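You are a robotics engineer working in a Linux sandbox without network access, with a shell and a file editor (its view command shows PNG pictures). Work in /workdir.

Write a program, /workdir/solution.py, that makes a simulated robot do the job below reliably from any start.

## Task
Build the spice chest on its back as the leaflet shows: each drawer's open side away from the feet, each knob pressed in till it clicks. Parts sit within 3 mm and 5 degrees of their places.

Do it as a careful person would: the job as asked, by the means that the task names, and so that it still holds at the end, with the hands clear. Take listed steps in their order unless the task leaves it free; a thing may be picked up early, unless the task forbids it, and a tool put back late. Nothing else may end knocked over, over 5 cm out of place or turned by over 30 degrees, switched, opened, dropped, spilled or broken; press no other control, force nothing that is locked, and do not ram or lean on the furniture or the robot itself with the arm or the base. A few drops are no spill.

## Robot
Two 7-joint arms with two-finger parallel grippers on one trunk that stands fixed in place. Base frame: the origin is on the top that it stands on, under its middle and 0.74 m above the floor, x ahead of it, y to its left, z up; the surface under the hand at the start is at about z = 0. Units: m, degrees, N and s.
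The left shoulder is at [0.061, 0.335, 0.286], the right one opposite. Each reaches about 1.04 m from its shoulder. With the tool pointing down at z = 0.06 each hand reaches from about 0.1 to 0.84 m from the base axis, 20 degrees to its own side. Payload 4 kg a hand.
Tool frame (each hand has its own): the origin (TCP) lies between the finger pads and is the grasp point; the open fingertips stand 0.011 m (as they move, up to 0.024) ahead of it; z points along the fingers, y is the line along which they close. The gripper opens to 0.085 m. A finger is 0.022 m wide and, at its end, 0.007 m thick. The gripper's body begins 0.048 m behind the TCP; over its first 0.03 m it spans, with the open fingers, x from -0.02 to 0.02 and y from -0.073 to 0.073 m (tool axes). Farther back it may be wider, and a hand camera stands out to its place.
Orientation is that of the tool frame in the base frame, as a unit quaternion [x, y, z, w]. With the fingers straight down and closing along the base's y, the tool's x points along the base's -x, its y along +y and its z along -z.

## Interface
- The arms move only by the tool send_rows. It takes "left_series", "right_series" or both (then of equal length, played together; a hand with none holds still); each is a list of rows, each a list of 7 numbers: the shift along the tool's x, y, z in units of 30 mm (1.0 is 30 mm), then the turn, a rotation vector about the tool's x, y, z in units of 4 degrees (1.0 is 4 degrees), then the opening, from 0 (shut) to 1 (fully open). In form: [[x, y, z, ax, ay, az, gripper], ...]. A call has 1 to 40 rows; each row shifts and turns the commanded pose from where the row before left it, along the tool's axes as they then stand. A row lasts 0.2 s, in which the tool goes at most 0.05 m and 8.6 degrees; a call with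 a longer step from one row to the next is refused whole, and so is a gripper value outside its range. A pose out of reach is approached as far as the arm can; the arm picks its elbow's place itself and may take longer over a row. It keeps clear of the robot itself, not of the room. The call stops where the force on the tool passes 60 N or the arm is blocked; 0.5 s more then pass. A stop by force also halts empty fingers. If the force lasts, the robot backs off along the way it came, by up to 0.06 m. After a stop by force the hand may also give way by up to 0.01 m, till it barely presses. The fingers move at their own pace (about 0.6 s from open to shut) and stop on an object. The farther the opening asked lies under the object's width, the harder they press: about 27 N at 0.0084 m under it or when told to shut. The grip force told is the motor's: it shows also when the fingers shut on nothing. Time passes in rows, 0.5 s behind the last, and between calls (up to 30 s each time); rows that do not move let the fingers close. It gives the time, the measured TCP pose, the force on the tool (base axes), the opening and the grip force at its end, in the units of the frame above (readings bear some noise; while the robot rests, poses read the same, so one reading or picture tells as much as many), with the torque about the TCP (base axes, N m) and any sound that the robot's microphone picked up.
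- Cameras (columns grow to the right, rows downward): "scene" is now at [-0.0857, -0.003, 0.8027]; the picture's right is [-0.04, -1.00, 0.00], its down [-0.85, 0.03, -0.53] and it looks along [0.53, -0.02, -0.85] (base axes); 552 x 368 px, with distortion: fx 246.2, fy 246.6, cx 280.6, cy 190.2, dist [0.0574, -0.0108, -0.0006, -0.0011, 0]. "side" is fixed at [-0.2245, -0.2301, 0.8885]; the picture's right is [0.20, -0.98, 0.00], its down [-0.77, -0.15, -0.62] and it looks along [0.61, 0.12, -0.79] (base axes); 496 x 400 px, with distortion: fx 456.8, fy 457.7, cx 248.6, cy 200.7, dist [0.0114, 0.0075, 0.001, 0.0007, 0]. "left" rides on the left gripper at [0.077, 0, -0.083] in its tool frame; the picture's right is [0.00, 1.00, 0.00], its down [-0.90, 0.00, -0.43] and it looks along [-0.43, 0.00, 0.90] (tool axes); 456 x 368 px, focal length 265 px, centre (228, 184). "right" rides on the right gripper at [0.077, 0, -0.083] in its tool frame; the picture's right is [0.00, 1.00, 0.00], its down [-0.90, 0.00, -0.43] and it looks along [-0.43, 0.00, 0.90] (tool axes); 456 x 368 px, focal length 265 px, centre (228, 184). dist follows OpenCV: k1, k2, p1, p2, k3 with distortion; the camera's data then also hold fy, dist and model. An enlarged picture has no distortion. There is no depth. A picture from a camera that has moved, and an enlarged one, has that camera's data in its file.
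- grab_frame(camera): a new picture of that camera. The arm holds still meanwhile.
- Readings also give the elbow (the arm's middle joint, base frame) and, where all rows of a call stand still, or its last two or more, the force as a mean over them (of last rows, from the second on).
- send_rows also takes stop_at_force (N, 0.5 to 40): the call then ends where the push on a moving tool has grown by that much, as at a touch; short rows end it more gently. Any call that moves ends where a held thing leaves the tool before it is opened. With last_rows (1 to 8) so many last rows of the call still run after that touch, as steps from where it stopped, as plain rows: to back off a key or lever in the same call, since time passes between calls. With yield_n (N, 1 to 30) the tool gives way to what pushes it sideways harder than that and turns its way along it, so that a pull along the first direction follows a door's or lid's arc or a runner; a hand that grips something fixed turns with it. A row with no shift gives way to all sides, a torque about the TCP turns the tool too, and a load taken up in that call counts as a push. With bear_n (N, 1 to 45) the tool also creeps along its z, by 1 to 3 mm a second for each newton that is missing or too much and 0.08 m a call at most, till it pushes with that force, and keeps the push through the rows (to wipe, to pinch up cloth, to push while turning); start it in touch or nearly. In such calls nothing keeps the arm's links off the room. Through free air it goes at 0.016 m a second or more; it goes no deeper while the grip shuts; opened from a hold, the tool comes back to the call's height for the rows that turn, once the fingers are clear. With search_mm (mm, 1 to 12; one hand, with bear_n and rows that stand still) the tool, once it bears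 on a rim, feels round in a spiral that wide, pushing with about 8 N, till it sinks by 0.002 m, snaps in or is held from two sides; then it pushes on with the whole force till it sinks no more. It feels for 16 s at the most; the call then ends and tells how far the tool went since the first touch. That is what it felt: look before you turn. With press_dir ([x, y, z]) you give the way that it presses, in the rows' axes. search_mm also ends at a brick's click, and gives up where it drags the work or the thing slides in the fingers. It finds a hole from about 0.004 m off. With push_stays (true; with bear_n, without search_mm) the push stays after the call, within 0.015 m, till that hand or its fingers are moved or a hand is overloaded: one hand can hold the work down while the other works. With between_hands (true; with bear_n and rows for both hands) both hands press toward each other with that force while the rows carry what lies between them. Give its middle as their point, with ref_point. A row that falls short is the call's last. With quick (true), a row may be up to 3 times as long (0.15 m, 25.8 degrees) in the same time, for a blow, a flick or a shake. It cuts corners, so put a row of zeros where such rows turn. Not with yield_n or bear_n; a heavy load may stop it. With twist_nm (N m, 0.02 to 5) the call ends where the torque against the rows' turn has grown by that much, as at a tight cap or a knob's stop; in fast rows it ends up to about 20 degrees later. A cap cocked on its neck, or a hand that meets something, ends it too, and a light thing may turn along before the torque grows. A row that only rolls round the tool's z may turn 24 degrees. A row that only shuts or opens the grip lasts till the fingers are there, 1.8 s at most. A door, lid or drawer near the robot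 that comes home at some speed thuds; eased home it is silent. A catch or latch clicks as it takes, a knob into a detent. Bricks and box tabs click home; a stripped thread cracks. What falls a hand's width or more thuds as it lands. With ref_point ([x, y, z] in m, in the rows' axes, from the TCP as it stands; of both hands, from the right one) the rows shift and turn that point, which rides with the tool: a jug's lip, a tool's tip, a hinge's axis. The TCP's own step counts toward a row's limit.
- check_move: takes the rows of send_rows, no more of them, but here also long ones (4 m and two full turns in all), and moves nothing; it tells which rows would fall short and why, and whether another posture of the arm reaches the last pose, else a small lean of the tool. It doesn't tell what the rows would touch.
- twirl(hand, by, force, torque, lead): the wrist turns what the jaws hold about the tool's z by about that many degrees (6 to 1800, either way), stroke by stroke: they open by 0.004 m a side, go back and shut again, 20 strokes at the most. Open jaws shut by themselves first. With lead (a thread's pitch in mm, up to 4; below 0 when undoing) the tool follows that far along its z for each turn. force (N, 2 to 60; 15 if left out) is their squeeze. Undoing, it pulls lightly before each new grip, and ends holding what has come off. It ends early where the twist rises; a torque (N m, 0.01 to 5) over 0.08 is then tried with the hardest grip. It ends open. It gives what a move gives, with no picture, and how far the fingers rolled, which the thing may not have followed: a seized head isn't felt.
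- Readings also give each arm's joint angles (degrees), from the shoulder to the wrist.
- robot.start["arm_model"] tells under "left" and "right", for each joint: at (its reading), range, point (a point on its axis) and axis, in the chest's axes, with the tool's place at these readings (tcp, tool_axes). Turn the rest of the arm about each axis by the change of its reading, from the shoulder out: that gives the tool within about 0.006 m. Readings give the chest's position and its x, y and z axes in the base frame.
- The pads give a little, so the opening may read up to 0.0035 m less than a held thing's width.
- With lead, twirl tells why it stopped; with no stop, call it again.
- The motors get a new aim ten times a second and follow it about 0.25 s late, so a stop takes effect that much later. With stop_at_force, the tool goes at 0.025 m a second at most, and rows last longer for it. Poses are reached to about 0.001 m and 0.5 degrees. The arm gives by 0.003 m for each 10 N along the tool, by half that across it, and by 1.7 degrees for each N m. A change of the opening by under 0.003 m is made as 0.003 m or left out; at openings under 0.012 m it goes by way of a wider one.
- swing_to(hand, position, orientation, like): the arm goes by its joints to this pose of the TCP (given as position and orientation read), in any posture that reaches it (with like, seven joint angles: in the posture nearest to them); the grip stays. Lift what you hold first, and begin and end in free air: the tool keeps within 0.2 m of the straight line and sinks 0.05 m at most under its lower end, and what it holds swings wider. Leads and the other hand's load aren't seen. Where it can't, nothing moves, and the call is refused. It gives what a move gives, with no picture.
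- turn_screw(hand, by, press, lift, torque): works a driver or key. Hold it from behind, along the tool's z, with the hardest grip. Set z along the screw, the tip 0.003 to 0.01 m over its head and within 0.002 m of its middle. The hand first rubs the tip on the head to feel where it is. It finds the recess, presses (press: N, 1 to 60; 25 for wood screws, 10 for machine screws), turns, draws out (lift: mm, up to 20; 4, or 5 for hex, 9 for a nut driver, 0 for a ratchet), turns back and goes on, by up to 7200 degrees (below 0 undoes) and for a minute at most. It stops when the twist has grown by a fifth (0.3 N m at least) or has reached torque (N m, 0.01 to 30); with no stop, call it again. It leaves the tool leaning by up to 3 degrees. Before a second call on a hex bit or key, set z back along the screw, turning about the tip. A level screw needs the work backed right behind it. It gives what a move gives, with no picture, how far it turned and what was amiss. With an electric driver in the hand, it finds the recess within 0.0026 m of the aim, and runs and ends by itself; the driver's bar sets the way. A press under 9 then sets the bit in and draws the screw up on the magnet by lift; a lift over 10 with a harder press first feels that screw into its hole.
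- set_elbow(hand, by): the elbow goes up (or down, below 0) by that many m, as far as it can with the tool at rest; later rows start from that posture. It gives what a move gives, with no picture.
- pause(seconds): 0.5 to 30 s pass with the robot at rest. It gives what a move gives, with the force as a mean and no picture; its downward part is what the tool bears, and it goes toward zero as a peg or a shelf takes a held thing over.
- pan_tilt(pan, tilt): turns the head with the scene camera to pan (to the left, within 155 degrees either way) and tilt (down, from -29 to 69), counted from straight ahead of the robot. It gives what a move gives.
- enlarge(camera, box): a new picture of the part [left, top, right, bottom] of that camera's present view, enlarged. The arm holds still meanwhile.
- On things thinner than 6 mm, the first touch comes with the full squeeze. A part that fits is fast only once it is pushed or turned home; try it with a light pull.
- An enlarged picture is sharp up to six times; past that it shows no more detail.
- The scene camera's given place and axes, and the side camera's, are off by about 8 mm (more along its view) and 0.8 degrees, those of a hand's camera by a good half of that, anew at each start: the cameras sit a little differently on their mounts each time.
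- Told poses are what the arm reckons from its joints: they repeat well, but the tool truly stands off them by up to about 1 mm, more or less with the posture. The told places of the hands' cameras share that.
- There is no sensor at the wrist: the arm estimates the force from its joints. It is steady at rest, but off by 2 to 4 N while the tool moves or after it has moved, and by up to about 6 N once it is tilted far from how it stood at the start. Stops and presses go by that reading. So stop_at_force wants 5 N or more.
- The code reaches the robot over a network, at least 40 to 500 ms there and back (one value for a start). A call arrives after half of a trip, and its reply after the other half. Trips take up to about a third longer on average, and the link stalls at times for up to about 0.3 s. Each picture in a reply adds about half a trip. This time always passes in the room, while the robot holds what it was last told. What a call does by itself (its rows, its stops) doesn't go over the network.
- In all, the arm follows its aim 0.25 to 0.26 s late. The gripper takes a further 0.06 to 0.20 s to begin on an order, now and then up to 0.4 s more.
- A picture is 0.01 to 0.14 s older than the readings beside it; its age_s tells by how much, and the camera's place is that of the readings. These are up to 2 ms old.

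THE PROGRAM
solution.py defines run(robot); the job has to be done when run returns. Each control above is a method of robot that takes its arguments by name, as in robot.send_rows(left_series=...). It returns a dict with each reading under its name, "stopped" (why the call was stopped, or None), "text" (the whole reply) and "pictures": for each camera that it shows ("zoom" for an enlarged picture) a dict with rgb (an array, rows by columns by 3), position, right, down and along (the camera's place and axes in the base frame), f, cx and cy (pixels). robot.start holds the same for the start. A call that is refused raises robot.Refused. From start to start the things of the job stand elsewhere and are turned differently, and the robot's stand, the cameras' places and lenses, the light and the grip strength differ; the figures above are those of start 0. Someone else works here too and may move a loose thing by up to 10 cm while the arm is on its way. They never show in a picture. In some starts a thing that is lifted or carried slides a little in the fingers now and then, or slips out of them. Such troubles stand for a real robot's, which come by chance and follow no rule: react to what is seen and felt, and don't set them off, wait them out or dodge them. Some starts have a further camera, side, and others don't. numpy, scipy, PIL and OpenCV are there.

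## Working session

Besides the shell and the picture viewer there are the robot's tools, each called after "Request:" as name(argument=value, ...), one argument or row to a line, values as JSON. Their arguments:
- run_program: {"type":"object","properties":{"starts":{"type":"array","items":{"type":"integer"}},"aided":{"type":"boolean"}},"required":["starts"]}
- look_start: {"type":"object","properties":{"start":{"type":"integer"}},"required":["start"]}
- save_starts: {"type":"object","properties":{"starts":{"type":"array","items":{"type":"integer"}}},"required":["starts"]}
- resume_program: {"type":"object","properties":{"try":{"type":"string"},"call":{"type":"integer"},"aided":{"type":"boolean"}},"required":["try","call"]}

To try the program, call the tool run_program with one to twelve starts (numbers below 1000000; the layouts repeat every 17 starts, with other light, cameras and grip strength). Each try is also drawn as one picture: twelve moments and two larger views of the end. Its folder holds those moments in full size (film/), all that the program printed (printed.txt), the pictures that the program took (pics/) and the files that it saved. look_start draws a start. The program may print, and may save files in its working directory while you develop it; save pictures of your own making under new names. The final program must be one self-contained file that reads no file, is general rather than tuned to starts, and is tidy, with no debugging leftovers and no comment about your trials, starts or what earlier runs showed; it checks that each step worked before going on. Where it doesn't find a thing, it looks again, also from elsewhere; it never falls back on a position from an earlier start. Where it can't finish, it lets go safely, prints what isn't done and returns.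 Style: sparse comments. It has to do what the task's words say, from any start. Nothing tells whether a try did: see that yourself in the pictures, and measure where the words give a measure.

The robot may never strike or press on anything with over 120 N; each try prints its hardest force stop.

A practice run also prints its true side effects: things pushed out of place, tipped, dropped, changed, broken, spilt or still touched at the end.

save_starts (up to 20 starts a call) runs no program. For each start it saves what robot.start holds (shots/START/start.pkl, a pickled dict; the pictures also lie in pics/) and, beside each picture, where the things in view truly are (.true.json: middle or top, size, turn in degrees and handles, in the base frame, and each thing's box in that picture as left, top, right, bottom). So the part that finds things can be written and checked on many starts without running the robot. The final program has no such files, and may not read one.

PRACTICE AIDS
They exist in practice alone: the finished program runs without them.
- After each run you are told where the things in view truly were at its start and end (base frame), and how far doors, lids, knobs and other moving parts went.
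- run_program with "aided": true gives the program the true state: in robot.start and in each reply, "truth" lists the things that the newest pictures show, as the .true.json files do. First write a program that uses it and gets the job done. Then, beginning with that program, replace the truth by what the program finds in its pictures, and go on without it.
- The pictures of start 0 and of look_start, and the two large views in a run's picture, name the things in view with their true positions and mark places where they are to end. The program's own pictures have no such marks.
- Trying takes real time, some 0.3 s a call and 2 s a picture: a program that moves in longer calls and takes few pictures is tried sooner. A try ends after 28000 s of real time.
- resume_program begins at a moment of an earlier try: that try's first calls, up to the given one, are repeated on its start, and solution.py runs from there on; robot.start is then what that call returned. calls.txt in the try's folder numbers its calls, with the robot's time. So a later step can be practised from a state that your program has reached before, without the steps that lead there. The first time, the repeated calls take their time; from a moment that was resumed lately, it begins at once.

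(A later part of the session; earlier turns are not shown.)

```bash
cd /workdir && cat src/a_geom.py src/b_shapes.py src/c_arm.py
```

```text
"""Builds the spice chest: shelves, dividers, drawers and knobs, in the leaflet's order."""
import collections
import itertools

import cv2
import numpy as np
from scipy.spatial.transform import Rotation

norm = np.linalg.norm


class Trouble(Exception):
    """A step did not work out."""


class Slipped(Trouble):
    """The held part left the fingers."""


# ---------------------------------------------------------------- poses

def rigid(R=np.eye(3), t=(0, 0, 0)):
    T = np.eye(4)
    T[:3, :3], T[:3, 3] = R, t
    return T


def shift(x=0.0, y=0.0, z=0.0):
    return rigid(t=(x, y, z))


def twist(v):
    return rigid(cv2.Rodrigues(np.array(v[3:], float))[0], v[:3])


def untwist(T):
    return np.r_[T[:3, 3], Rotation.from_matrix(T[:3, :3]).as_rotvec()]


def spin(axis, degrees):
    return twist(np.eye(6)[3 + 'xyz'.index(axis)] * np.radians(degrees))


def flat(x, y, yaw=0.0, z=0.0):
    return shift(x, y, z) @ spin('z', yaw)


def inv(T):
    return rigid(T[:3, :3].T, -T[:3, :3].T @ T[:3, 3])


def apply(T, X):
    return np.asarray(X, float) @ T[:3, :3].T + T[:3, 3]


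def unit(v):
    return v / np.maximum(norm(v, axis=-1, keepdims=True), 1e-12)


def heading(v):
    return float(np.degrees(np.arctan2(v[1], v[0])))


def gap(A, B):
    v = untwist(inv(A) @ B)
    return norm(v[:3]), np.degrees(norm(v[3:]))


def blend(A, B, share):
    return A @ twist(untwist(inv(A) @ B) * share)


def line(A, B, step=0.015, turn=5.0):
    distance, angle = gap(A, B)
    n = int(np.ceil(max(distance / step, angle / turn, 1)))
    return [blend(A, B, (i + 1) / n) for i in range(n)]


def raised(T, height):
    return shift(z=height) @ T


def facing(yaw, pitch=0.0, roll=0.0):
    """Fingers down; a positive pitch swings them forward and the hand camera low."""
    return spin('z', yaw) @ spin('x', roll) @ spin('y', 180 - pitch)


class Box:
    def __init__(self, T, half):
        self.T, self.half = T, np.array(half, float)

    @staticmethod
    def between(low, high):
        low, high = np.array(low, float), np.array(high, float)
        return Box(shift(*(low + high) / 2), abs(high - low) / 2)

    def moved(self, T):
        return Box(T @ self.T, self.half)

    def corners(self, grow=0.0):
        return apply(self.T, np.array(list(itertools.product((-1, 1), repeat=3))) * (self.half + grow))

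    def distance(self, X):
        d = abs(apply(inv(self.T), X)) - self.half
        return norm(np.maximum(d, 0), axis=-1) + np.minimum(d.max(-1), 0)

    def hides(self, eye, X, grow=-0.0003):
        eye = apply(inv(self.T), eye)
        d = apply(inv(self.T), X) - eye
        d[abs(d) < 1e-9] = 1e-9
        a, b = (-self.half - grow - eye) / d, (self.half + grow - eye) / d
        enter, leave = np.minimum(a, b).max(-1), np.maximum(a, b).min(-1)
        return (enter < leave) & (enter < 1) & (leave > 0)


# ---------------------------------------------------------------- the kit
# A part's frame: origin under its middle, x along it, y toward its open or grooved side.

DEPTH = 0.080
FLOOR = 0.006
RIM = FLOOR + DEPTH
HOLE_RADIUS = 0.0041
LEAN = spin('y', -60)


def chain(*points):
    return list(zip(points[:-1], points[1:]))


def mirrored(segments):
    return segments + [tuple((-x, y, z) for x, y, z in ends) for ends in segments]


def rectangle(a, b, z):
    return chain((-a, -b, z), (a, -b, z), (a, b, z), (-a, b, z), (-a, -b, z))


def posts(a, b, low, high):
    return [((x, y, low), (x, y, high)) for x in (-a, a) for y in (-b, b)]


class Shape:
    """Solid boxes for collisions and sight lines, and sampled edges for fitting to pictures."""

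    def __init__(self, name, colour, boxes, segments, step=0.003, holes=()):
        self.name, self.colour, self.boxes, self.holes = name, colour, boxes, holes
        corners = np.concatenate([box.corners() for box in boxes])
        self.bounds = Box.between(corners.min(0), corners.max(0))
        self.half = self.bounds.half
        points, tangents = [], []
        for a, b in np.array(segments, float):
            n = max(4, int(norm(b - a) / step))
            points.append(a + np.linspace(0.1, 0.9, n)[:, None] * (b - a))
            tangents.append(np.tile(unit(b - a), (n, 1)))
        angle = np.linspace(0, 2 * np.pi, 20 if segments else 60, endpoint=False)
        ring = np.stack([np.cos(angle), np.sin(angle), 0 * angle], 1)
        for x in holes:
            points.append(ring * HOLE_RADIUS + (x, 0, DEPTH))
            tangents.append(np.cross((0, 0, 1), ring))
        self.points, self.tangents = np.concatenate(points), np.concatenate(tangents)

    def edges(self, eye):
        seen = ~np.any([box.hides(eye, self.points, -0.0012) for box in self.boxes], axis=0)
        return self.points[seen], self.tangents[seen]

    def skin(self, step=0.025):
        axes = [np.linspace(-h, h, int(2 * h / step) + 2) for h in self.half]
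        grid = np.array(list(itertools.product(*axes)))
        return apply(self.bounds.T, grid[(abs(grid) > self.half - 1e-9).any(1)])


class Turned(Shape):
    """The knob: origin in the middle of the head, z from the peg to the head."""
    PROFILE = np.array([(-25, 0), (-25, 2.7), (-23.45, 3.9), (-16, 3.9), (-16, 6.95), (-14.5, 6.95), (-12, 4.95),
                        (-8, 4.95), (-5, 9.4), (-3, 9.95), (3, 9.95), (5.5, 8.45), (7, 3.85), (7, 0)]) / 1000

    def __init__(self, widest=0.01):
        self.name, self.colour, self.holes, self.widest = 'knob', 'brown', (), widest
        self.boxes = [Box.between((-0.009, -0.009, -0.006), (0.009, 0.009, 0.007)),
                      Box.between((-0.005, -0.005, -0.025), (0.005, 0.005, -0.006))]
        self.bounds = Box.between((-0.01, -0.01, -0.025), (0.01, 0.01, 0.007))
        self.half = self.bounds.half

    def inside(self, X):
        height, radius = self.PROFILE.T
        return np.hypot(X[..., 0], X[..., 1]) < np.interp(X[..., 2], height + 1e-7 * np.arange(len(height)), radius)

    def edges(self, eye):
        points, tangents = [], []
        for (z0, r0), (z1, r1) in chain(*self.PROFILE):
            if r1 > 0:
                angle = np.linspace(0, 2 * np.pi, int(r1 * 9000), endpoint=False)
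                ring = np.stack([np.cos(angle), np.sin(angle), 0 * angle], 1)
                points.append(ring * r1 + (0, 0, z1))
                tangents.append(np.cross((0, 0, 1), ring))
            cosine = (r0 + (r0 - r1) / max(z1 - z0, 1e-9) * (z0 - eye[2])) / max(np.hypot(*eye[:2]), 1e-6)
            if z1 > z0 and abs(cosine) < 1:
                for angle in np.arctan2(eye[1], eye[0]) + np.arccos(cosine) * np.array([-1, 1]):
                    a, b = (np.array([r * np.cos(angle), r * np.sin(angle), z]) for z, r in ((z0, r0), (z1, r1)))
                    n = max(2, int(norm(b - a) / 0.0007))
                    points.append(a + np.linspace(0.2, 0.8, n)[:, None] * (b - a))
                    tangents.append(np.tile(unit(b - a), (n, 1)))
        points, tangents = np.concatenate(points), np.concatenate(tangents)
        rays = unit(points - eye)
        across = unit(np.cross(rays, tangents))
        along = rays[:, None] * np.linspace(-0.025, 0.025, 81)[:, None]
        free = [~self.inside((points + side * 0.0001 * across)[:, None] + along).any(1) for side in (-1, 1)]
        outline = (free[0] != free[1]) & (abs(points[:, 1]) < self.widest)
        return points[outline], tangents[outline]


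class Board(Shape):
    """A board's rim is bevelled, so the line that shows depends on where it is seen from."""
    BEVEL = (0.001, 0.0023)

    def __init__(self, name, length, grooves=0):
        a, b = length / 2, 0.004
        super().__init__(name, 'red', [Box.between((-a, -b, 0), (a, b, DEPTH))], posts(a, b, 0.002, DEPTH - 0.002))
        self.grooves = grooves

    def edges(self, eye):
        points, tangents = ([each] for each in super().edges(eye))
        inset, drop = self.BEVEL
        for out, along in ((0, 1), (1, 0)):
            places = np.linspace(-1, 1, 60 if self.grooves and out else 12) * (self.half[along] - 0.002)
            places = places[abs(places) > 0.006 * bool(self.grooves and out)]
            for side in (-1, 1):
                top, bottom = (side * eye[out] - self.half[out]) / np.maximum(eye[2] - np.array([DEPTH, 0]), 1e-3)
                lines = [(0, DEPTH - drop) if -inset / drop < top < 0 else (inset, DEPTH)]
                lines += [(0, drop) if bottom < inset / drop else (inset, 0)] * bool(bottom > 0.05)
                for back, z in lines:
                    X = np.full((len(places), 3), float(z))
                    X[:, out], X[:, along] = side * (self.half[out] - back), places
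                    points.append(X)
                    tangents.append(np.tile(np.eye(3)[along], (len(X), 1)))
        return np.concatenate(points), np.concatenate(tangents)


def drawer(name, length, height, holes):
    a, b, top = length / 2, height / 2, DEPTH - 0.001
    return Shape(name, 'pale', [Box.between((-a, -b, 0), (a, b, DEPTH))],
                 rectangle(a, b, top) + rectangle(a, b, DEPTH - 0.012) + posts(a, b, 0.008, top), holes=holes)


def slab(name, a, b, height):
    return Shape(name, 'green', [Box.between((-a, -b, 0), (a, b, height))], rectangle(a, b, height - 0.0005))


def carcass():
    a, outer, low, high, crown, plinth = 0.0828, 0.0949, -0.0693, 0.0784, 0.094, 0.0895
    walls = [((a, -0.0814, 0), (outer, 0.09, RIM)), ((-outer, -0.0814, 0), (-a, 0.09, RIM)),
             ((-outer, -0.0814, 0), (outer, low, RIM)), ((-outer, high, 0), (outer, 0.09, RIM)),
             ((-outer, -0.0814, 0), (outer, 0.09, FLOOR)), ((-0.102, 0.092, 0), (0.102, 0.1014, crown)),
             ((-0.099, -0.0894, 0), (0.099, -0.0814, plinth)), ((0.063, -0.1014, 0), (0.097, -0.0894, plinth)),
             ((-0.097, -0.1014, 0), (-0.063, -0.0894, plinth))]
    segments = chain((0, low, RIM), (a, low, RIM), (a, -0.019, RIM))
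    segments += chain((a, 0.044, RIM), (a, high, RIM), (0.005, high, RIM))
    segments += chain((0, -0.0894, plinth), (0.058, -0.0894, plinth), (0.065, -0.1014, plinth),
                      (0.096, -0.1014, plinth), (0.0991, -0.0894, plinth))
    segments += [((a, -0.008, RIM), (a, 0.033, RIM)), ((0, -0.0894, 0), (0.058, -0.0894, 0))]
    segments += [((outer, -0.08, z), (outer, 0.088, z)) for z in (0, RIM)]
    segments += [((0, 0.1014, z), (0.104, 0.1014, z)) for z in (0, crown)]
    return Shape('carcass', 'red', [Box.between(*wall) for wall in walls], mirrored(segments), step=0.004)


def easel():
    """The leaflet on its stand: origin in the middle of its lower edge, leaning back toward +x."""
    length, a = 0.302, 0.212
    sheet = Box.between((0, -a, -0.004), (length, a, 0)).moved(LEAN)
    outline = chain(*apply(LEAN, [(0, -a, 0), (0, a, 0), (length, a, 0), (length, -a, 0), (0, -a, 0)]))
    return Shape('leaflet', None, [sheet, Box.between((0, -a, 0), (0.16, a, 0.004))], outline, step=0.012)


CARCASS, EASEL, KNOB, PINCHED_KNOB = carcass(), easel(), Turned(), Turned(widest=0.009)
EASEL_BERTH = Box.between((0.1, -0.232, -0.03), (0.322, 0.232, 0.014)).moved(LEAN)
HOLE = Shape('hole', None, [Box.between((-0.006, -0.006, DEPTH - 0.004), (0.006, 0.006, DEPTH))], [], holes=(0,))
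RACK, BLOCK = slab('rack', 0.0915, 0.057, 0.02), slab('knob block', 0.07, 0.033, 0.02)
SINGLE_SHELF, DOUBLE_SHELF = Board('single groove shelf', 0.173, 1), Board('double groove shelf', 0.173, 2)
WIDE_DIVIDER, NARROW_DIVIDER = Board('wide divider', 0.048), Board('narrow divider', 0.040)
LONG_DRAWER = drawer('long drawer', 0.1646, 0.051, (-0.0433, 0.0433))
DEEP_DRAWER = drawer('deep drawer', 0.078, 0.043, (0,))
SHALLOW_DRAWER = drawer('shallow drawer', 0.078, 0.035, (0,))
BOARDS = (SINGLE_SHELF, DOUBLE_SHELF, WIDE_DIVIDER, NARROW_DIVIDER)
DRAWERS = (LONG_DRAWER, DEEP_DRAWER, SHALLOW_DRAWER)

# The leaflet's steps: each part and its place in the carcass, whose feet lie toward -y.
STEPS = [(SINGLE_SHELF, flat(0, -0.0134, 0, FLOOR)), (DOUBLE_SHELF, flat(0, 0.0385, 0, FLOOR)),
         (WIDE_DIVIDER, flat(0, 0.0126, 90, FLOOR)), (NARROW_DIVIDER, flat(0, 0.0607, 90, FLOOR)),
         (LONG_DRAWER, flat(0, -0.0434, 0, FLOOR)),
         (DEEP_DRAWER, flat(-0.0434, 0.0126, 0, FLOOR)), (DEEP_DRAWER, flat(0.0434, 0.0126, 0, FLOOR)),
         (SHALLOW_DRAWER, flat(-0.0434, 0.0605, 0, FLOOR)), (SHALLOW_DRAWER, flat(0.0434, 0.0605, 0, FLOOR))]


class Thing:
    def __init__(self, shape, T):
        self.shape, self.T = shape, T
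        self.seat = None
        self.known = self.relaid = False

    @property
    def middle(self):
        return (self.T @ self.shape.bounds.T)[:3, 3]

    def boxes(self):
        return [box.moved(self.T) for box in self.shape.boxes]


# ---------------------------------------------------------------- the arms

FULL_OPENING = 0.085
CAMERA = rigid(np.array([[0, 1, 0], [-0.9018, 0, -0.4322], [-0.4322, 0, 0.9018]]).T, (0.077, 0, -0.083))
MAST = np.array([(-0.012 - 0.09 * z, 0, z, 0.057) for z in np.arange(0.03, 0.9, 0.05)])
BODY_SPHERES = [(0, -0.015, -0.07, 0.024), (0, 0.015, -0.07, 0.024), (0, 0, -0.115, 0.043), (0, 0, -0.16, 0.042),
                (0, 0, -0.2, 0.042), (0, 0, -0.25, 0.046), (0, 0, -0.305, 0.052), (-0.042, 0, -0.1, 0.024),
                (0.082, 0, -0.098, 0.022), (0.055, 0, -0.112, 0.012), (0.06, -0.028, -0.152, 0.026),
                (0.06, 0.028, -0.152, 0.026)]


def fingertip(opening):
    """How far the fingertips stand ahead of the TCP."""
    return np.sqrt(0.0571 ** 2 - (opening / 2 - 0.0055) ** 2) - 0.0328


def hand_spheres(opening):
    """Rows of x, y, z, radius and the wanted room, in the tool frame."""
    tip, y = fingertip(opening), opening / 2
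    finger = [(x, y + 0.0035, tip - back, 0.0035, 0.002) for x in (-0.008, 0.008) for back in (0.003, 0.013, 0.025)]
    finger += [(0, y + 0.0035, tip - 0.003, 0.0035, 0.002), (0, y + 0.0065, tip - 0.014, 0.007, 0.002),
               (0, y + 0.0065, tip - 0.028, 0.008, 0.002), (0, y + 0.008, tip - 0.049, 0.016, 0.003),
               (0, y + 0.02, tip - 0.057, 0.014, 0.003), (0, y / 2 + 0.036, -0.056, 0.016, 0.004),
               (0, 0.056, -0.076, 0.017, 0.004)]
    finger = np.array(finger)
    return np.vstack([finger, finger * (1, -1, 1, 1, 1), np.c_[BODY_SPHERES, np.full(len(BODY_SPHERES), 0.008)]])


def finger_boxes(opening):
    tip, y = fingertip(opening), opening / 2
    parts = [((-0.0115, y, tip - 0.038), (0.0115, y + 0.014, tip + 0.001)),
             ((-0.02, y - 0.002, -0.055), (0.02, y + 0.032, tip - 0.037)),
             ((-0.02, min(y, 0.02), -0.062), (0.02, 0.075, tip - 0.055)), ((-0.02, 0, -0.08), (0.022, 0.04, -0.046))]
    return [Box.between(np.multiply(a, (1, s, 1)), np.multiply(b, (1, s, 1))) for a, b in parts for s in (-1, 1)]


class Arm:
    """One arm's kinematics, for many postures at a time, and its present state."""

    def __init__(self, name, start):
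        self.name, self.side = name, 1 if name == 'left' else -1
        model = start['arm_model'][name]
        chest = rigid(np.array(start['chest axes']).T, start['chest position'])
        self.zero = np.radians(model['at'])
        self.limits = np.radians(np.array(model['range']) + (6, -6))
        self.limits[3], self.limits[6] = np.radians((14, 142)), np.radians((-163, 163))
        self.pivots = apply(chest, model['point'])
        self.axes = unit(np.array(model['axis']) @ chest[:3, :3].T)
        self.rest = chest @ rigid(Rotation.from_matrix(np.array(model['tool_axes']).T).as_matrix(), model['tcp'])
        self.twists = np.zeros((7, 4, 4))
        for X, axis, pivot in zip(self.twists, self.axes, self.pivots):
            X[:3, :3], X[:3, 3] = np.cross(np.eye(3), axis), np.cross(pivot, axis)
        self.base = self.pivots[0] * (1, 1, 0)
        self.column = np.array([(*self.base[:2], z, 0.051) for z in np.arange(0.02, 0.33, 0.03)])
        self.read(start)
        self.aim, self.grip = self.T, FULL_OPENING
        self.held, self.hold = None, None
        self.caution = 1.0
        self.parking = self.solve([shift(0.12, 0.67 * self.side, 0.37) @ facing(-100 * self.side)])[0][0]

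    def read(self, reply):
        self.T = rigid(Rotation.from_quat(reply[self.name + '_orientation']).as_matrix(), reply[self.name + '_position'])
        self.q = np.radians(reply[self.name + '_joint angles'])
        self.opening = reply[self.name + '_opening']
        self.force = np.array(reply[self.name + '_force'])

    def forward(self, Q):
        G = np.tile(np.eye(4), (len(Q), 1, 1))
        pivots, axes = [], []
        for X, axis, pivot, angle in zip(self.twists, self.axes, self.pivots, (Q - self.zero).T[:, :, None, None]):
            pivots.append(G[:, :3, :3] @ pivot + G[:, :3, 3])
            axes.append(G[:, :3, :3] @ axis)
            G = G @ (np.eye(4) + np.sin(angle) * X + (1 - np.cos(angle)) * (X @ X))
        return G @ self.rest, np.stack(pivots, 1), np.stack(axes, 1)

    def solve(self, targets, swivel=0.0, seed=None):
        """Elbow-up postures for the targets with joint 3 at swivel (or near seed), and which are usable."""
        targets = np.array(targets)
        wrist = targets[:, :3, 3] - 0.31 * targets[:, :3, 2] - self.base
        Q = np.tile([0, 0.4, 0, 1.6, 0, 1.2, 0] if seed is None else seed, (len(targets), 1))
        if seed is None:
            Q[:, 2] = swivel
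            Q[:, 0] = np.arctan2(wrist[:, 1], wrist[:, 0]) * self.axes[0, 2] + 0.6 * Q[:, 2]
            T, _, axes = self.forward(Q)
            x, want = T[:, :3, 0], targets[:, :3, 0]
            Q[:, 6] = np.arctan2((np.cross(x, want) * axes[:, 6]).sum(1), (x * want).sum(1))
        for _ in range(22):
            T, pivots, axes = self.forward(Q)
            turn = Rotation.from_matrix(targets[:, :3, :3] @ T[:, :3, :3].transpose(0, 2, 1)).as_rotvec()
            error = np.c_[targets[:, :3, 3] - T[:, :3, 3], 0.3 * turn]
            if abs(error).max() < 1e-4:
                break
            J = np.concatenate([np.cross(axes, T[:, None, :3, 3] - pivots), 0.3 * axes], 2)
            J[:, 2] *= seed is not None
            step = (J @ np.linalg.solve(J.transpose(0, 2, 1) @ J + 1e-4 * np.eye(6), error[..., None]))[..., 0]
            Q += step / np.maximum(abs(step).max(1, keepdims=True) / 0.4, 1)
        reached = abs(error).max(1) < 5e-4
        if seed is not None:
            return Q, reached
        Q = (Q + np.pi) % (2 * np.pi) - np.pi
        return Q, reached & ((Q > self.limits[:, 0]) & (Q < self.limits[:, 1])).all(1) & (Q[:, 5] > np.radians(14))

    def links(self, pivots):
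        """Spheres along the upper arm and the forearm."""
        share = np.linspace(0.15, 1, 7)[:, None]
        spans = [pivots[:, a, None] * (1 - share) + pivots[:, b, None] * share for a, b in ((1, 3), (3, 5))]
        return np.concatenate(spans, 1), np.r_[np.full(7, 0.058), np.linspace(0.052, 0.044, 7)]

    def spheres(self, q, with_hand=True):
        T, pivots, _ = self.forward(q[None])
        centres, radii = self.links(pivots)
        parts = [self.column, np.c_[centres[0], radii + 0.008]]
        if with_hand:
            hand = hand_spheres(self.opening)
            parts.append(np.c_[apply(T[0], hand[:, :3]), hand[:, 3] + 0.008])
        return np.vstack(parts)

    def load(self):
        """Points on what the hand holds, in the tool frame."""
        return np.zeros((0, 3)) if self.held is None else apply(self.hold, self.held.shape.skin())

    def lowest(self, Q):
        """How low the hand and its load get in these postures."""
        spheres = np.vstack([hand_spheres(self.opening)[:, :4], np.pad(self.load(), ((0, 0), (0, 1)))])
        rows = self.forward(Q)[0][:, 2]
        return (rows[:, :3] @ spheres[:, :3].T + rows[:, 3:] - spheres[:, 3]).min()

    def room(self, Q, opening, boxes, others, load=None, margin=0.0):
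        """For each posture, the least distance to anything beyond the room wanted; below 0 is too close."""
        T, pivots, _ = self.forward(Q)
        hand = hand_spheres(opening)
        fingers = len(hand) - len(BODY_SPHERES)
        if load is not None:
            hand = np.vstack([hand, np.c_[load, np.tile((0, 0.012), (len(load), 1))]])
        links, radii = self.links(pivots)
        on_hand = np.einsum('nij,mj->nmi', T[:, :3, :3], hand[:, :3]) + T[:, None, :3, 3]
        X = np.concatenate([on_hand, links], 1)
        size = np.r_[hand[:, 3] + hand[:, 4] * self.caution, radii + 0.02]
        least = (X[..., 2] - size)[:, fingers:].min(1)
        low, high = X.min((0, 1)) - 0.12, X.max((0, 1)) + 0.12
        for box in boxes:
            corners = box.corners()
            if (corners.min(0) < high).all() and (corners.max(0) > low).all():
                least = np.minimum(least, (box.distance(X) - size - margin * (np.arange(len(size)) < len(hand))).min(1))
        for spheres, count in ((np.vstack([others, MAST]), len(size)), (self.column, len(hand))):
            squares = (X[:, :count] ** 2).sum(2)[..., None] + (spheres[:, :3] ** 2).sum(1)
            d = np.sqrt(np.maximum(squares - 2 * X[:, :count] @ spheres[:, :3].T, 0))
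            least = np.minimum(least, (d - spheres[:, 3] - size[:count, None]).min((1, 2)))
        d = norm(on_hand[:, :, None] - links[:, None, :5], axis=3) - radii[:5] - size[:len(hand), None]
        return np.minimum(least, d.min((1, 2)))
```

```bash
cd /workdir && cat src/d_vision.py src/e_rig.py
```

```text
# ---------------------------------------------------------------- pictures

ON_TABLE = (0.01, 0.01, 0.0002, 0.001, 0.001, 0.2)
UNCALIBRATED = (0.01, 0.01, 0.008, 0.015, 0.015, 0.1)
LYING = (0.0003, 0.01, 0.01, 0.3, 0.06, 0.001)
FIXED = (1e-6,) * 6
AREA = (-0.2, -0.62, 1.02, 0.78)


class Camera:
    def __init__(self, name, picture):
        self.name, self.f = name, picture['f']
        self.centre, self.size = np.array([picture['cx'], picture['cy']]), np.array(picture['rgb'].shape[1::-1])
        self.told, self.mount = None, np.eye(4)
        self.doubt = np.repeat((0.008, 0.014) if name == 'scene' else (0.005, 0.008), 3)
        self.tint = np.zeros(2)

    def learn_tint(self, views, boxes=()):
        """The bare top's colour, as the commonest pale tint in front of the robot."""
        grid = np.stack(np.meshgrid(np.arange(0.05, 0.48, 0.006), np.arange(-0.3, 0.4, 0.006), 0), -1).reshape(-1, 3)
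        tints = np.vstack([view.sample(np.dstack(view.chroma()[:2]), view.project(grid)[None])[0][view.sees(grid, boxes)]
                           for view in views])
        self.tint = np.zeros(2)
        for radius in (0.3, 0.1, 0.06, 0.04, 0.04):
            self.tint = np.median(tints[norm(tints - self.tint, axis=1) < radius], axis=0)

    def frame(self, points, zoom):
        """The part of the picture to enlarge so as to show the points."""
        if points is None:
            return [0, 0, *self.size.tolist()]
        X = apply(inv(self.told @ self.mount), points)
        pixels = np.clip(X[:, :2] / np.maximum(X[:, 2:], 0.01) * self.f + self.centre, 0, self.size)
        size = self.size * np.clip(((np.ptp(pixels, axis=0) + 12) / self.size).max(), 1 / zoom, 1)
        corner = np.clip((pixels.min(0) + pixels.max(0) - size) / 2, 0, self.size - size)
        return np.r_[corner, corner + size].round().astype(int).tolist()


class View:
    """A picture with its camera's pose, and for each pixel the depth at which the robot stands in the way."""

    def __init__(self, picture, camera, spheres, opening=None):
        self.camera, self.rgb = camera, picture['rgb']
        axes = np.array([picture['right'], picture['down'], picture['along']], float).T
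        self.told = rigid(Rotation.from_matrix(axes).as_matrix(), picture['position'])
        camera.told = self.told
        self.f, self.centre = picture['f'], np.array([picture['cx'], picture['cy']]) - 0.5
        self.size = np.array(self.rgb.shape[1::-1])
        self.image = cv2.GaussianBlur(self.rgb.astype(np.float32), (0, 0), 0.7)
        self.tool = self.told @ inv(CAMERA)
        self.fingers = [] if opening is None else [box.moved(self.tool) for box in finger_boxes(opening)]
        self.clear = np.full(self.rgb.shape[:2], 9, np.float32)
        for x, y, z, radius in sorted(np.c_[apply(inv(self.T), spheres[:, :3]), spheres[:, 3]], key=lambda s: -s[2]):
            if z > radius + 0.01 and np.hypot(x, y) < 3 * z:
                u, v = np.array([x, y]) / z * self.f + self.centre
                cv2.circle(self.clear, (int(u), int(v)), int(self.f * radius * 1.15 * norm((x, y, z)) / z ** 2), z, -1)

    @property
    def T(self):
        return self.told @ self.camera.mount

    def project(self, X):
        X = apply(inv(self.T), X)
        return X[..., :2] / np.maximum(X[..., 2:], 0.005) * self.f + self.centre

    def onto(self, pixels, z):
        """Where the pixels' rays meet the level z."""
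        rays = np.c_[(np.array(pixels, float) - self.centre) / self.f, np.ones(len(pixels))] @ self.T[:3, :3].T
        return self.T[:3, 3] + rays * ((z - self.T[2, 3]) / np.minimum(rays[:, 2:], -0.02))

    def sample(self, image, pixels, outside=0.0):
        pixels = np.clip(pixels, -9, 9999).astype(np.float32)
        return cv2.remap(image, pixels[..., 0], pixels[..., 1], cv2.INTER_LINEAR, borderValue=outside)

    def sees(self, X, boxes=()):
        pixels = self.project(X)
        seen = ((pixels > 3) & (pixels < self.size - 4)).all(1)
        seen &= self.sample(self.clear, pixels[None])[0] > apply(inv(self.T), X)[:, 2]
        for box in list(boxes) + self.fingers:
            seen &= ~box.hides(self.T[:3, 3], X)
        return seen

    def mask(self, boxes=(), grow=0.003):
        mask = (self.clear > 8).astype(np.uint8)
        for box in list(boxes) + self.fingers:
            corners = box.corners(grow)
            if apply(inv(self.T), corners)[:, 2].min() > 0.01:
                cv2.fillConvexPoly(mask, cv2.convexHull(self.project(corners).round().astype(np.int32)), 0)
        return mask

    def chroma(self):
        light = np.log(self.image + 4)
        return light[..., 0] - light[..., 1], light[..., 1] - light[..., 2], light[..., 1]

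    def colour(self, name):
        red, yellow, light = self.chroma()
        red, yellow = red - self.camera.tint[0], yellow - self.camera.tint[1]
        grey = (abs(red) < 0.09) & (abs(yellow) < 0.08)
        if name == 'bare':
            return grey
        if name == 'brown':
            return (red > 0.17) & (red + yellow > 0.3) & (red > 0.75 * yellow)
        if name == 'cream':
            return ((red + yellow > 0.08) & (red > -0.04) & (red < 0.26) & (yellow < 0.36)) | (self.image[..., 1] > 235)
        return ((red < -0.12) & ('green' in name)) | ((red > 0.38) & (red > 0.8 * yellow) & ('red' in name))

    def find_edges(self, pixels, normals, reach):
        """Offsets along the normals to the best edge within reach, and that edge's contrast."""
        steps = np.arange(-reach - 1, reach + 1.01, 0.5)
        along = normals[:, ::-1] * (-1, 1)
        probes = pixels[:, None] + steps[:, None] * normals[:, None]
        profile = sum(self.sample(self.image, np.clip(probes + side * along[:, None], 0, self.size - 1))
                      for side in (-1.5, 0, 1.5)) / 3
        slope = norm(profile[:, 2:] - profile[:, :-2], axis=2)
        peak = (slope[:, 1:-1] >= slope[:, 2:]) & (slope[:, 1:-1] >= slope[:, :-2])
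        merit = peak * np.sqrt(slope[:, 1:-1]) * np.exp(-0.8 * (steps[2:-2] / reach) ** 2)
        best, rows = merit.argmax(1), np.arange(len(slope))
        a, b, c = (slope[rows, best + k] for k in range(3))
        return steps[best + 2] + 0.25 * (a - c) / np.minimum(a - 2 * b + c, -1e-6), b * (merit.max(1) > 0)


def outline(shape, T, view, boxes):
    """The shape's visible edge points, their pixels, the edges' normals there, and pixels per metre."""
    points, tangents = shape.edges(apply(inv(T), view.T[:3, 3]))
    pixels = view.project(apply(T, points))
    along = view.project(apply(T, points + 1e-4 * tangents)) - pixels
    scale = view.f / norm(view.T[:3, 3] - apply(T, shape.bounds.T[:3, 3]))
    if len(points):
        usable = view.sees(apply(T, points), boxes) & (norm(along, axis=1) > 0.25e-4 * scale)
        if usable.sum() > 4:
            return points[usable], pixels[usable], unit(along[usable])[:, ::-1] * (-1, 1), scale


def observe(shape, T, view, boxes, reach):
    """Pairs the shape's visible edge points with edges in the picture."""
    seen = outline(shape, T, view, boxes)
    if seen:
        points, pixels, normals, scale = seen
        offset, contrast = view.find_edges(pixels, normals, np.clip(np.ceil(reach * scale), 2, 40))
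        return points, pixels + offset[:, None] * normals, normals, contrast > 3.5


def sharpest(shape, poses, views, boxes, blur, above=-1.0):
    """The pose with most contrast across the shape's edges; the middle one of the poses tells which edges show."""
    T = poses[len(poses) // 2]
    score = -1e-4 * norm(poses[:, :3, 3] - T[:3, 3], axis=1)
    for view in views:
        points, tangents = shape.edges(apply(inv(T), view.T[:3, 3]))
        usable = view.sees(apply(T, points), boxes) & (points[:, 2] > above)
        if usable.sum() > 4:
            pixels, ahead = (view.project(X[usable] @ poses[:, :3, :3].swapaxes(1, 2) + poses[:, None, :3, 3])
                             for X in (points, points + 1e-4 * tangents))
            across = unit(ahead - pixels)[..., ::-1] * (-1, 1) * max(1.2, blur * view.f / norm(view.T[:3, 3] - T[:3, 3]))
            step = view.sample(view.image, pixels + across) - view.sample(view.image, pixels - across)
            score = score + np.sqrt(np.minimum(norm(step, axis=2), 50)).sum(1)
    return poses[score.argmax()]


def slide(shape, T, views, boxes=(), span=0.012, turn=4.0):
    steps = np.linspace(-1, 1, 2 * int(np.clip(span / 0.0015, 4, 8)) + 1)
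    shifts = np.array([shift(x, y) for x in steps * span for y in steps * span])
    turns = np.array([spin('z', yaw) for yaw in np.linspace(-turn, turn, 5)])
    return sharpest(shape, T @ (shifts[:, None] @ turns).reshape(-1, 4, 4), views, boxes, 0.8 * span * (steps[1] - steps[0]))


def adjust(T, prior, pairs, doubt, cameras=(), rounds=3):
    """Robust least squares on paired edges, for the pose and for the mounts of the given cameras."""
    weights = 1 / np.concatenate([doubt] + [camera.doubt for camera in cameras]) ** 2
    for _ in range(rounds):
        errors, rows = [], []
        for view, (points, targets, normals, found) in pairs:
            points, targets, normals = points[found], targets[found], normals[found]
            relative = inv(view.T) @ T
            X = apply(relative, points)
            errors.append(((X[:, :2] / X[:, 2:] * view.f + view.centre - targets) * normals).sum(1))
            g = view.f / X[:, 2:] * np.c_[normals, -(normals * X[:, :2]).sum(1) / X[:, 2]]
            local = g @ relative[:3, :3]
            rows.append(np.hstack([local, np.cross(points, local)] + [
                np.c_[g, np.cross(X, g)] * -float(camera is view.camera) for camera in cameras]))
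        spread = np.concatenate([np.full(len(e), max(0.4, 2 * np.median(abs(e)))) for e in errors])
        error, J = np.concatenate(errors), np.vstack(rows)
        weight = 1 / (1 + (error / spread) ** 2) ** 2 / (2 * spread) ** 2
        offset = np.concatenate([untwist(inv(prior) @ T)] + [untwist(camera.mount) for camera in cameras])
        step = -np.linalg.solve(J.T @ (J * weight[:, None]) + np.diag(weights),
                                J.T @ (weight * error) + weights * offset).reshape(-1, 6)
        T = T @ twist(step[0])
        for camera, change in zip(cameras, step[1:]):
            camera.mount = camera.mount @ twist(change)
    return T, errors


def fit(shape, T, views, boxes=(), reach=0.004, doubt=ON_TABLE, cameras=(), slack=0.0005):
    """Moves the shape till its edges lie on the pictures'; returns the pose and the share of edge that does."""
    prior = T
    for factor in (1, 1, 0.7, 0.45, 0.3, 0.2, 0.1):
        seen = [(view, observe(shape, T, view, boxes, max(reach * factor, 1.5 * slack))) for view in views]
        seen = [(view, found) for view, found in seen if found]
        pairs = [(view, found) for view, found in seen if found[3].sum() > 3]
        if not pairs:
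            return T, 0.0
        T, errors = adjust(T, prior, pairs, doubt, cameras)
    near = [abs(e) < max(0.8, slack * view.f / norm(view.T[:3, 3] - T[:3, 3])) for e, (view, _) in zip(errors, pairs)]
    return T, np.concatenate(near).sum() / max(sum(len(found[0]) for _, found in seen), 25)


def levelled(T, z=0.0):
    return flat(*T[:2, 3], heading(T[:3, 0]), z)


class Plan:
    """A grid over the top on which the views vote for what stands where."""

    def __init__(self, area=AREA, cell=0.003):
        self.cell, self.corner = cell, np.array(area[:2])
        self.xy = np.stack(np.meshgrid(np.arange(area[0], area[2], cell), np.arange(area[1], area[3], cell)), -1)

    @staticmethod
    def around(T, radius, cell):
        return Plan(np.r_[T[:2, 3] - radius, T[:2, 3] + radius], cell)

    def votes(self, views, colour, heights, boxes=(), grow=0.003):
        """1 where all views show the colour at all the heights, down to -1; 0 where nothing is seen."""
        yes, seen = 0, 0
        for view in views:
            mask = view.mask(boxes, grow)
            signs = (np.where(view.colour(colour), 1, -1) * mask.astype(int)).astype(np.float32)
            layers = np.array([view.sample(signs, view.project(np.dstack([self.xy, np.full(self.xy.shape[:2], z)])))
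                               for z in heights])
            against, weight = (layers < -0.5).any(0), (abs(layers) > 0.5).mean(0)
            seen = seen + np.where(against, 1, weight)
            yes = yes + weight * ~against
        agreed = np.clip((yes / np.maximum(seen, 1e-6) - 0.6) / 0.3, -1, 1)
        return (agreed * np.minimum(seen, 1)).astype(np.float32)

    def matches(self, votes, a, b, least, ring=0.009, turn=3.0):
        """Rectangles of half sizes a and b that are filled and stand free: (score, pose), best first."""
        n = int(np.hypot(a + ring, b + ring) / self.cell) + 1
        rows, columns = np.nonzero(votes > 0.3)
        if not len(rows):
            return []
        window = np.s_[max(rows.min() - n, 0):rows.max() + n, max(columns.min() - n, 0):columns.max() + n]
        votes, xy = votes[window], self.xy[window]
        u, v = np.meshgrid(*[np.arange(-n, n + 1) * self.cell] * 2)
        best, yaws = np.full(votes.shape, -9.0), np.zeros(votes.shape)
        for yaw in np.arange(0, 180, turn):
            c, s = np.cos(np.radians(yaw)), np.sin(np.radians(yaw))
            out = np.maximum(abs(c * u + s * v) - a, abs(c * v - s * u) - b)
            inner = np.clip(0.5 - out / self.cell, 0, 1)
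            outer = np.clip(0.5 - (out - ring) / self.cell, 0, 1) - inner
            kernel = (inner / inner.sum() - outer / outer.sum()) / 2
            score = cv2.filter2D(votes, -1, kernel.astype(np.float32), borderType=cv2.BORDER_CONSTANT)
            yaws[score > best] = yaw
            best = np.maximum(best, score)
        found = []
        while best.max() > least and len(found) < 12:
            peak = np.unravel_index(best.argmax(), best.shape)
            found.append((float(best[peak]), flat(*xy[peak], yaws[peak])))
            best[Box(found[-1][1], (a, b, 1)).distance(np.dstack([xy, 0 * best])) < 0.01] = -9
        return found


# ---------------------------------------------------------------- moving and looking

SWIVELS = np.radians((0, 35, -35))
SIGHT = np.array([-np.sin(np.radians(17.6)), 0, np.cos(np.radians(17.6))])
TALLEST = 0.094
ANYTHING = Box.between((-0.5, -0.9, 0), (1.2, 0.9, TALLEST))


def viewpoints(target, distances, leans, yaws=range(0, 360, 30)):
    """Tool poses whose camera sees the target along yaw, the sight line leaning from plumb by lean."""
    return [shift(*target) @ facing(yaw, lean - 17.6) @ shift(*-(CAMERA[:3, 3] + SIGHT * distance))
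            for distance in distances for lean in leans for yaw in yaws]


def effort(q0, q1):
    return norm((q1 - q0) * (1, 1, 1, 1, 1, 1, 0.5))


def strain(q):
    """How awkward a posture is: a swivelled elbow, a straight or much turned wrist, a stretched arm."""
    return abs(q[2]) + max(abs(q[4]) - 0.8, 0) + 4 * max(0.55 - q[5], 0) + 2 * max(0.5 - q[3], 0) + max(abs(q[0]) - 2, 0)


class Rig:
    """The robot among the things that it knows of."""

    def __init__(self, robot):
        self.robot = robot
        self.arms = [Arm(name, robot.start) for name in ('left', 'right')]
        self.cameras = {name: Camera(name, robot.start['pictures'][name]) for name in ('left', 'right', 'scene')}
        self.things = []
        self.unknown = [Box.between((0.1, -0.8, 0), (1.2, 0.9, 0.28))]
        self.busy = self.arms[0]
        self.heard = ''

    def call(self, control, **arguments):
        reply = getattr(self.robot, control)(**arguments)
        self.heard += str(reply.get('heard', ''))
        for arm in self.arms:
            arm.read(reply)
        for arm in self.arms:
            told = arm.name + '_series' in arguments and 'left the tool' in (reply['stopped'] or '')
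            if arm.held and (told or arm.opening < 0.004):
                arm.aim = arm.T
                raise Slipped(f'the {arm.held.shape.name} slipped out of the {arm.name} hand')
        return reply

    def other(self, arm):
        return self.arms[arm is self.arms[0]]

    def boxes(self, *left_out):
        left_out += tuple(arm.held for arm in self.arms)
        return [box for thing in self.things if thing not in left_out for box in thing.boxes()]

    def follow(self, arm, poses, rest=0, **options):
        """Sends the tool through the poses, and returns the reply."""
        poses = list(poses)
        poses += (poses[-1:] or [arm.aim]) * rest
        while poses:
            rows, poses = [], line(arm.aim, poses[0], 0.045, 8.3) + poses[1:]
            for T in poses[:40]:
                step = untwist(inv(arm.aim) @ T)
                rows.append(np.r_[step[:3] / 0.03, np.degrees(step[3:]) / 4, arm.grip / FULL_OPENING].tolist())
                arm.aim = T
            reply = self.call('send_rows', **{arm.name + '_series': rows}, **options)
            distance, angle = gap(arm.aim, arm.T)
            astray = reply['stopped'] or distance > 0.0015 or angle > 0.8
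            arm.aim = arm.T if astray else blend(arm.aim, arm.T, 0.35)
            poses = [] if reply['stopped'] else poses[40:]
        return reply

    def move(self, arm, T, exact=False):
        """A straight move through free air."""
        for _ in range(3):
            reply = self.follow(arm, line(arm.aim, T, 0.02), rest=1)
            distance, angle = gap(arm.T, T)
            if reply['stopped']:
                raise Trouble(f'the {arm.name} arm was stopped: {reply["stopped"]}')
            if distance < (0.0006 if exact else 0.003) and angle < (0.4 if exact else 1.5):
                return
        if distance > 0.003 or angle > 1.5:
            raise Trouble(f'the {arm.name} arm fell short')

    def feel(self, arm, T, force=8.0, step=0.004):
        """A slow straight move that ends at a touch; returns the reply."""
        return self.follow(arm, line(arm.aim, T, step), stop_at_force=force)

    def open(self, arm, opening):
        arm.grip = float(np.clip(opening, 0, FULL_OPENING))
        return self.follow(arm, [], rest=2)

    def room(self, arm, Q, opening, left_out=(), load=None, parked=True, margin=0.0):
        other = self.other(arm)
        boxes = self.boxes(*left_out) + self.unknown
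        boxes += [EASEL_BERTH.moved(thing.T) for thing in self.things if thing.shape is EASEL]
        return arm.room(Q, opening, boxes, other.spheres(other.parking if parked else other.q), load, margin)

    def postures(self, arm, options, opening, left_out=(), load=None):
        """For each option, a list of poses: joint angles that pass through them with room, or None."""
        options = np.array(options)
        found = [None] * len(options)
        for swivel in SWIVELS:
            wanted = np.array([i for i, Q in enumerate(found) if Q is None])
            if len(wanted):
                Q, usable = arm.solve(options[wanted].reshape(-1, 4, 4), swivel)
                Q = Q.reshape(len(wanted), -1, 7)
                usable = usable.reshape(len(wanted), -1).all(1) & (abs(np.diff(Q, axis=1)) < 0.9).all((1, 2))
                if usable.any():
                    room = self.room(arm, Q[usable].reshape(-1, 7), opening, left_out, load)
                    usable[usable] = room.reshape(usable.sum(), -1).min(1) > 0
                for i, path in zip(wanted[usable], Q[usable]):
                    found[i] = path
        return found

    def exits(self, arm, q, room):
        """Straight, free ways up from the posture q, each as its postures and their heights; the plumb one first."""
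        T = arm.forward(q[None])[0][0]
        least, exits = min(room(q[None])[0], 0) - 0.001, []
        for way in [(0, 0, 1), -T[:3, 2]] + [apply(spin('z', yaw), (0.4, 0, 1)) for yaw in range(0, 360, 60)]:
            shifts = np.arange(0, 0.5, 0.0125)[:, None] * unit(np.array(way, float))
            Q, free = arm.solve([shift(*each) @ T for each in shifts], seed=q)
            count = max(np.argmin(np.r_[free & (room(Q) > least), False]), 1)
            exits.append((Q[:count], T[2, 3] + shifts[:count, 2]))
            if exits[-1][1][-1] > 0.45:
                break
        return exits

    def route(self, arm, q, opening):
        """The lowest way to the posture q: up, across by the joints, and down; as postures."""
        room = lambda Q, margin=0.0: self.room(arm, Q, opening, load=arm.load(), parked=False, margin=margin)
        ends = [self.exits(arm, each, room) for each in (arm.q, q)]
        least = min(room(np.array([arm.q, q])).min(), 0) - 0.001
        lower, upper = sorted(exits[0][1][0] for exits in ends)
        heights = np.r_[lower, np.arange(lower + 0.03, upper, 0.04), np.arange(upper, max(upper, 0.45) + 0.06, 0.025)]
        tries = list(itertools.product((0.025, 0.008), np.outer((0, 0.25, 0.5), (0, -1, 0, 0.3, 0, 0.7, 0)), heights))
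        bows = np.random.default_rng(0).normal(size=(60, 7)) * (0.6, 0.3, 0, 0.4, 0.2, 0.3, 0.4)
        for margin, bow, height in tries + list(itertools.product([0.015], bows, (0.2, 0.3, 0.42))):
            best = [max(exits, key=lambda each: min(each[1][-1], height)) for exits in ends]
            up, down = (Q[:np.searchsorted(levels, height - 1e-6) + 1] for Q, levels in best)
            share = np.linspace(0, 1, int((abs(down[-1] - up[-1]) + 2 * abs(bow)).max() / 0.03) + 2)[:, None]
            across = up[-1] * (1 - share) + down[-1] * share + np.sin(np.pi * share) * bow
            bent = across[:, [3, 5]] > np.minimum(across[[0, -1]].min(0)[[3, 5]], 0.25) - 0.01
            if bent.all() and arm.lowest(across) > TALLEST + 0.012 and room(across, margin).min() > least:
                return np.vstack([up[1:], across]), down[::-1]
        return None, None

    def sweep(self, arm, Q):
        poses = list(arm.forward(Q)[0])
        rows, last = [], arm.aim
        for T, following in zip(poses, poses[1:] + [None]):
            if following is None or max(np.divide(gap(last, following), (0.03, 7))) > 1:
                rows += line(last, T, 0.04, 8)
                last = T
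        reply = self.follow(arm, rows, rest=1)
        if reply['stopped']:
            raise Trouble(f'the {arm.name} arm was stopped: {reply["stopped"]}')
        return gap(arm.T, last)[0]

    def travel(self, arm, q, opening=None, alone=False):
        """Goes round all known things to the posture q; the other arm makes way first."""
        if not alone:
            self.park(self.other(arm))
            self.busy = arm
        if opening is not None:
            arm.grip = opening
        for _ in range(3):
            across, down = self.route(arm, q, arm.opening if opening is None else opening)
            if across is None and arm.T[2, 3] < 0.2:
                self.move(arm, raised(arm.T, 0.06))
            elif across is not None and self.sweep(arm, across) < 0.01:
                if abs(arm.q - down[0]).max() > np.radians(18):
                    self.straighten(arm, down[0])
                if len(down) == 1 or self.sweep(arm, down) < 0.005:
                    return
        raise Trouble(f'the {arm.name} arm finds no way')

    def straighten(self, arm, q):
        """Brings the elbow and the wrist back to the planned posture."""
        T = arm.forward(q[None])[0][0]
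        room = self.room(arm, np.linspace(arm.q, q, 9), arm.opening, load=arm.load(), parked=False)
        if room.min() > min(room[0], room[-1], 0) - 0.004:
            try:
                self.call('swing_to', hand=arm.name, position=T[:3, 3].tolist(), like=np.degrees(q).tolist(),
                          orientation=Rotation.from_matrix(T[:3, :3]).as_quat().tolist())
                arm.aim = arm.T
            except self.robot.Refused:
                pass

    def park(self, arm):
        if gap(arm.T, arm.forward(arm.parking[None])[0][0])[0] > 0.02:
            self.travel(arm, arm.parking, alone=True)

    def look(self, name, around=None, zoom=5.0):
        """A picture from a camera, enlarged round the given points if there are any."""
        arm = next((arm for arm in self.arms if arm.name == name), None)
        spheres = np.vstack([MAST[:12] * (1, 1, 1, 0.48)] + [each.spheres(each.q, each is not arm) for each in self.arms])
        camera = self.cameras[name]
        if around is None and arm:
            picture = self.robot.grab_frame(camera=name)['pictures'][name]
        else:
            camera.told = arm.T @ CAMERA if arm else camera.told
            picture = self.robot.enlarge(camera=name, box=camera.frame(around, zoom))['pictures']['zoom']
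        return View(picture, camera, spheres, arm and arm.opening)

    def visit(self, poses, arms=None, opening=FULL_OPENING, penalties=None):
        """Brings a hand to the handiest of the poses; returns its arm, or None if all are out of reach."""
        choices = []
        for arm in (arms or self.arms) if len(poses) else ():
            for i, Q in enumerate(self.postures(arm, [[T] for T in poses], opening, load=arm.load())):
                if Q is not None:
                    cost = effort(arm.q, Q[0]) + 2 * strain(Q[0]) + (arm is not self.busy)
                    choices.append((cost + (0 if penalties is None else penalties[i]), arm, Q[0]))
        for _, arm, q in sorted(choices, key=lambda choice: choice[0])[:1]:
            self.travel(arm, q, opening if arm.held is None else None)
            return arm
```

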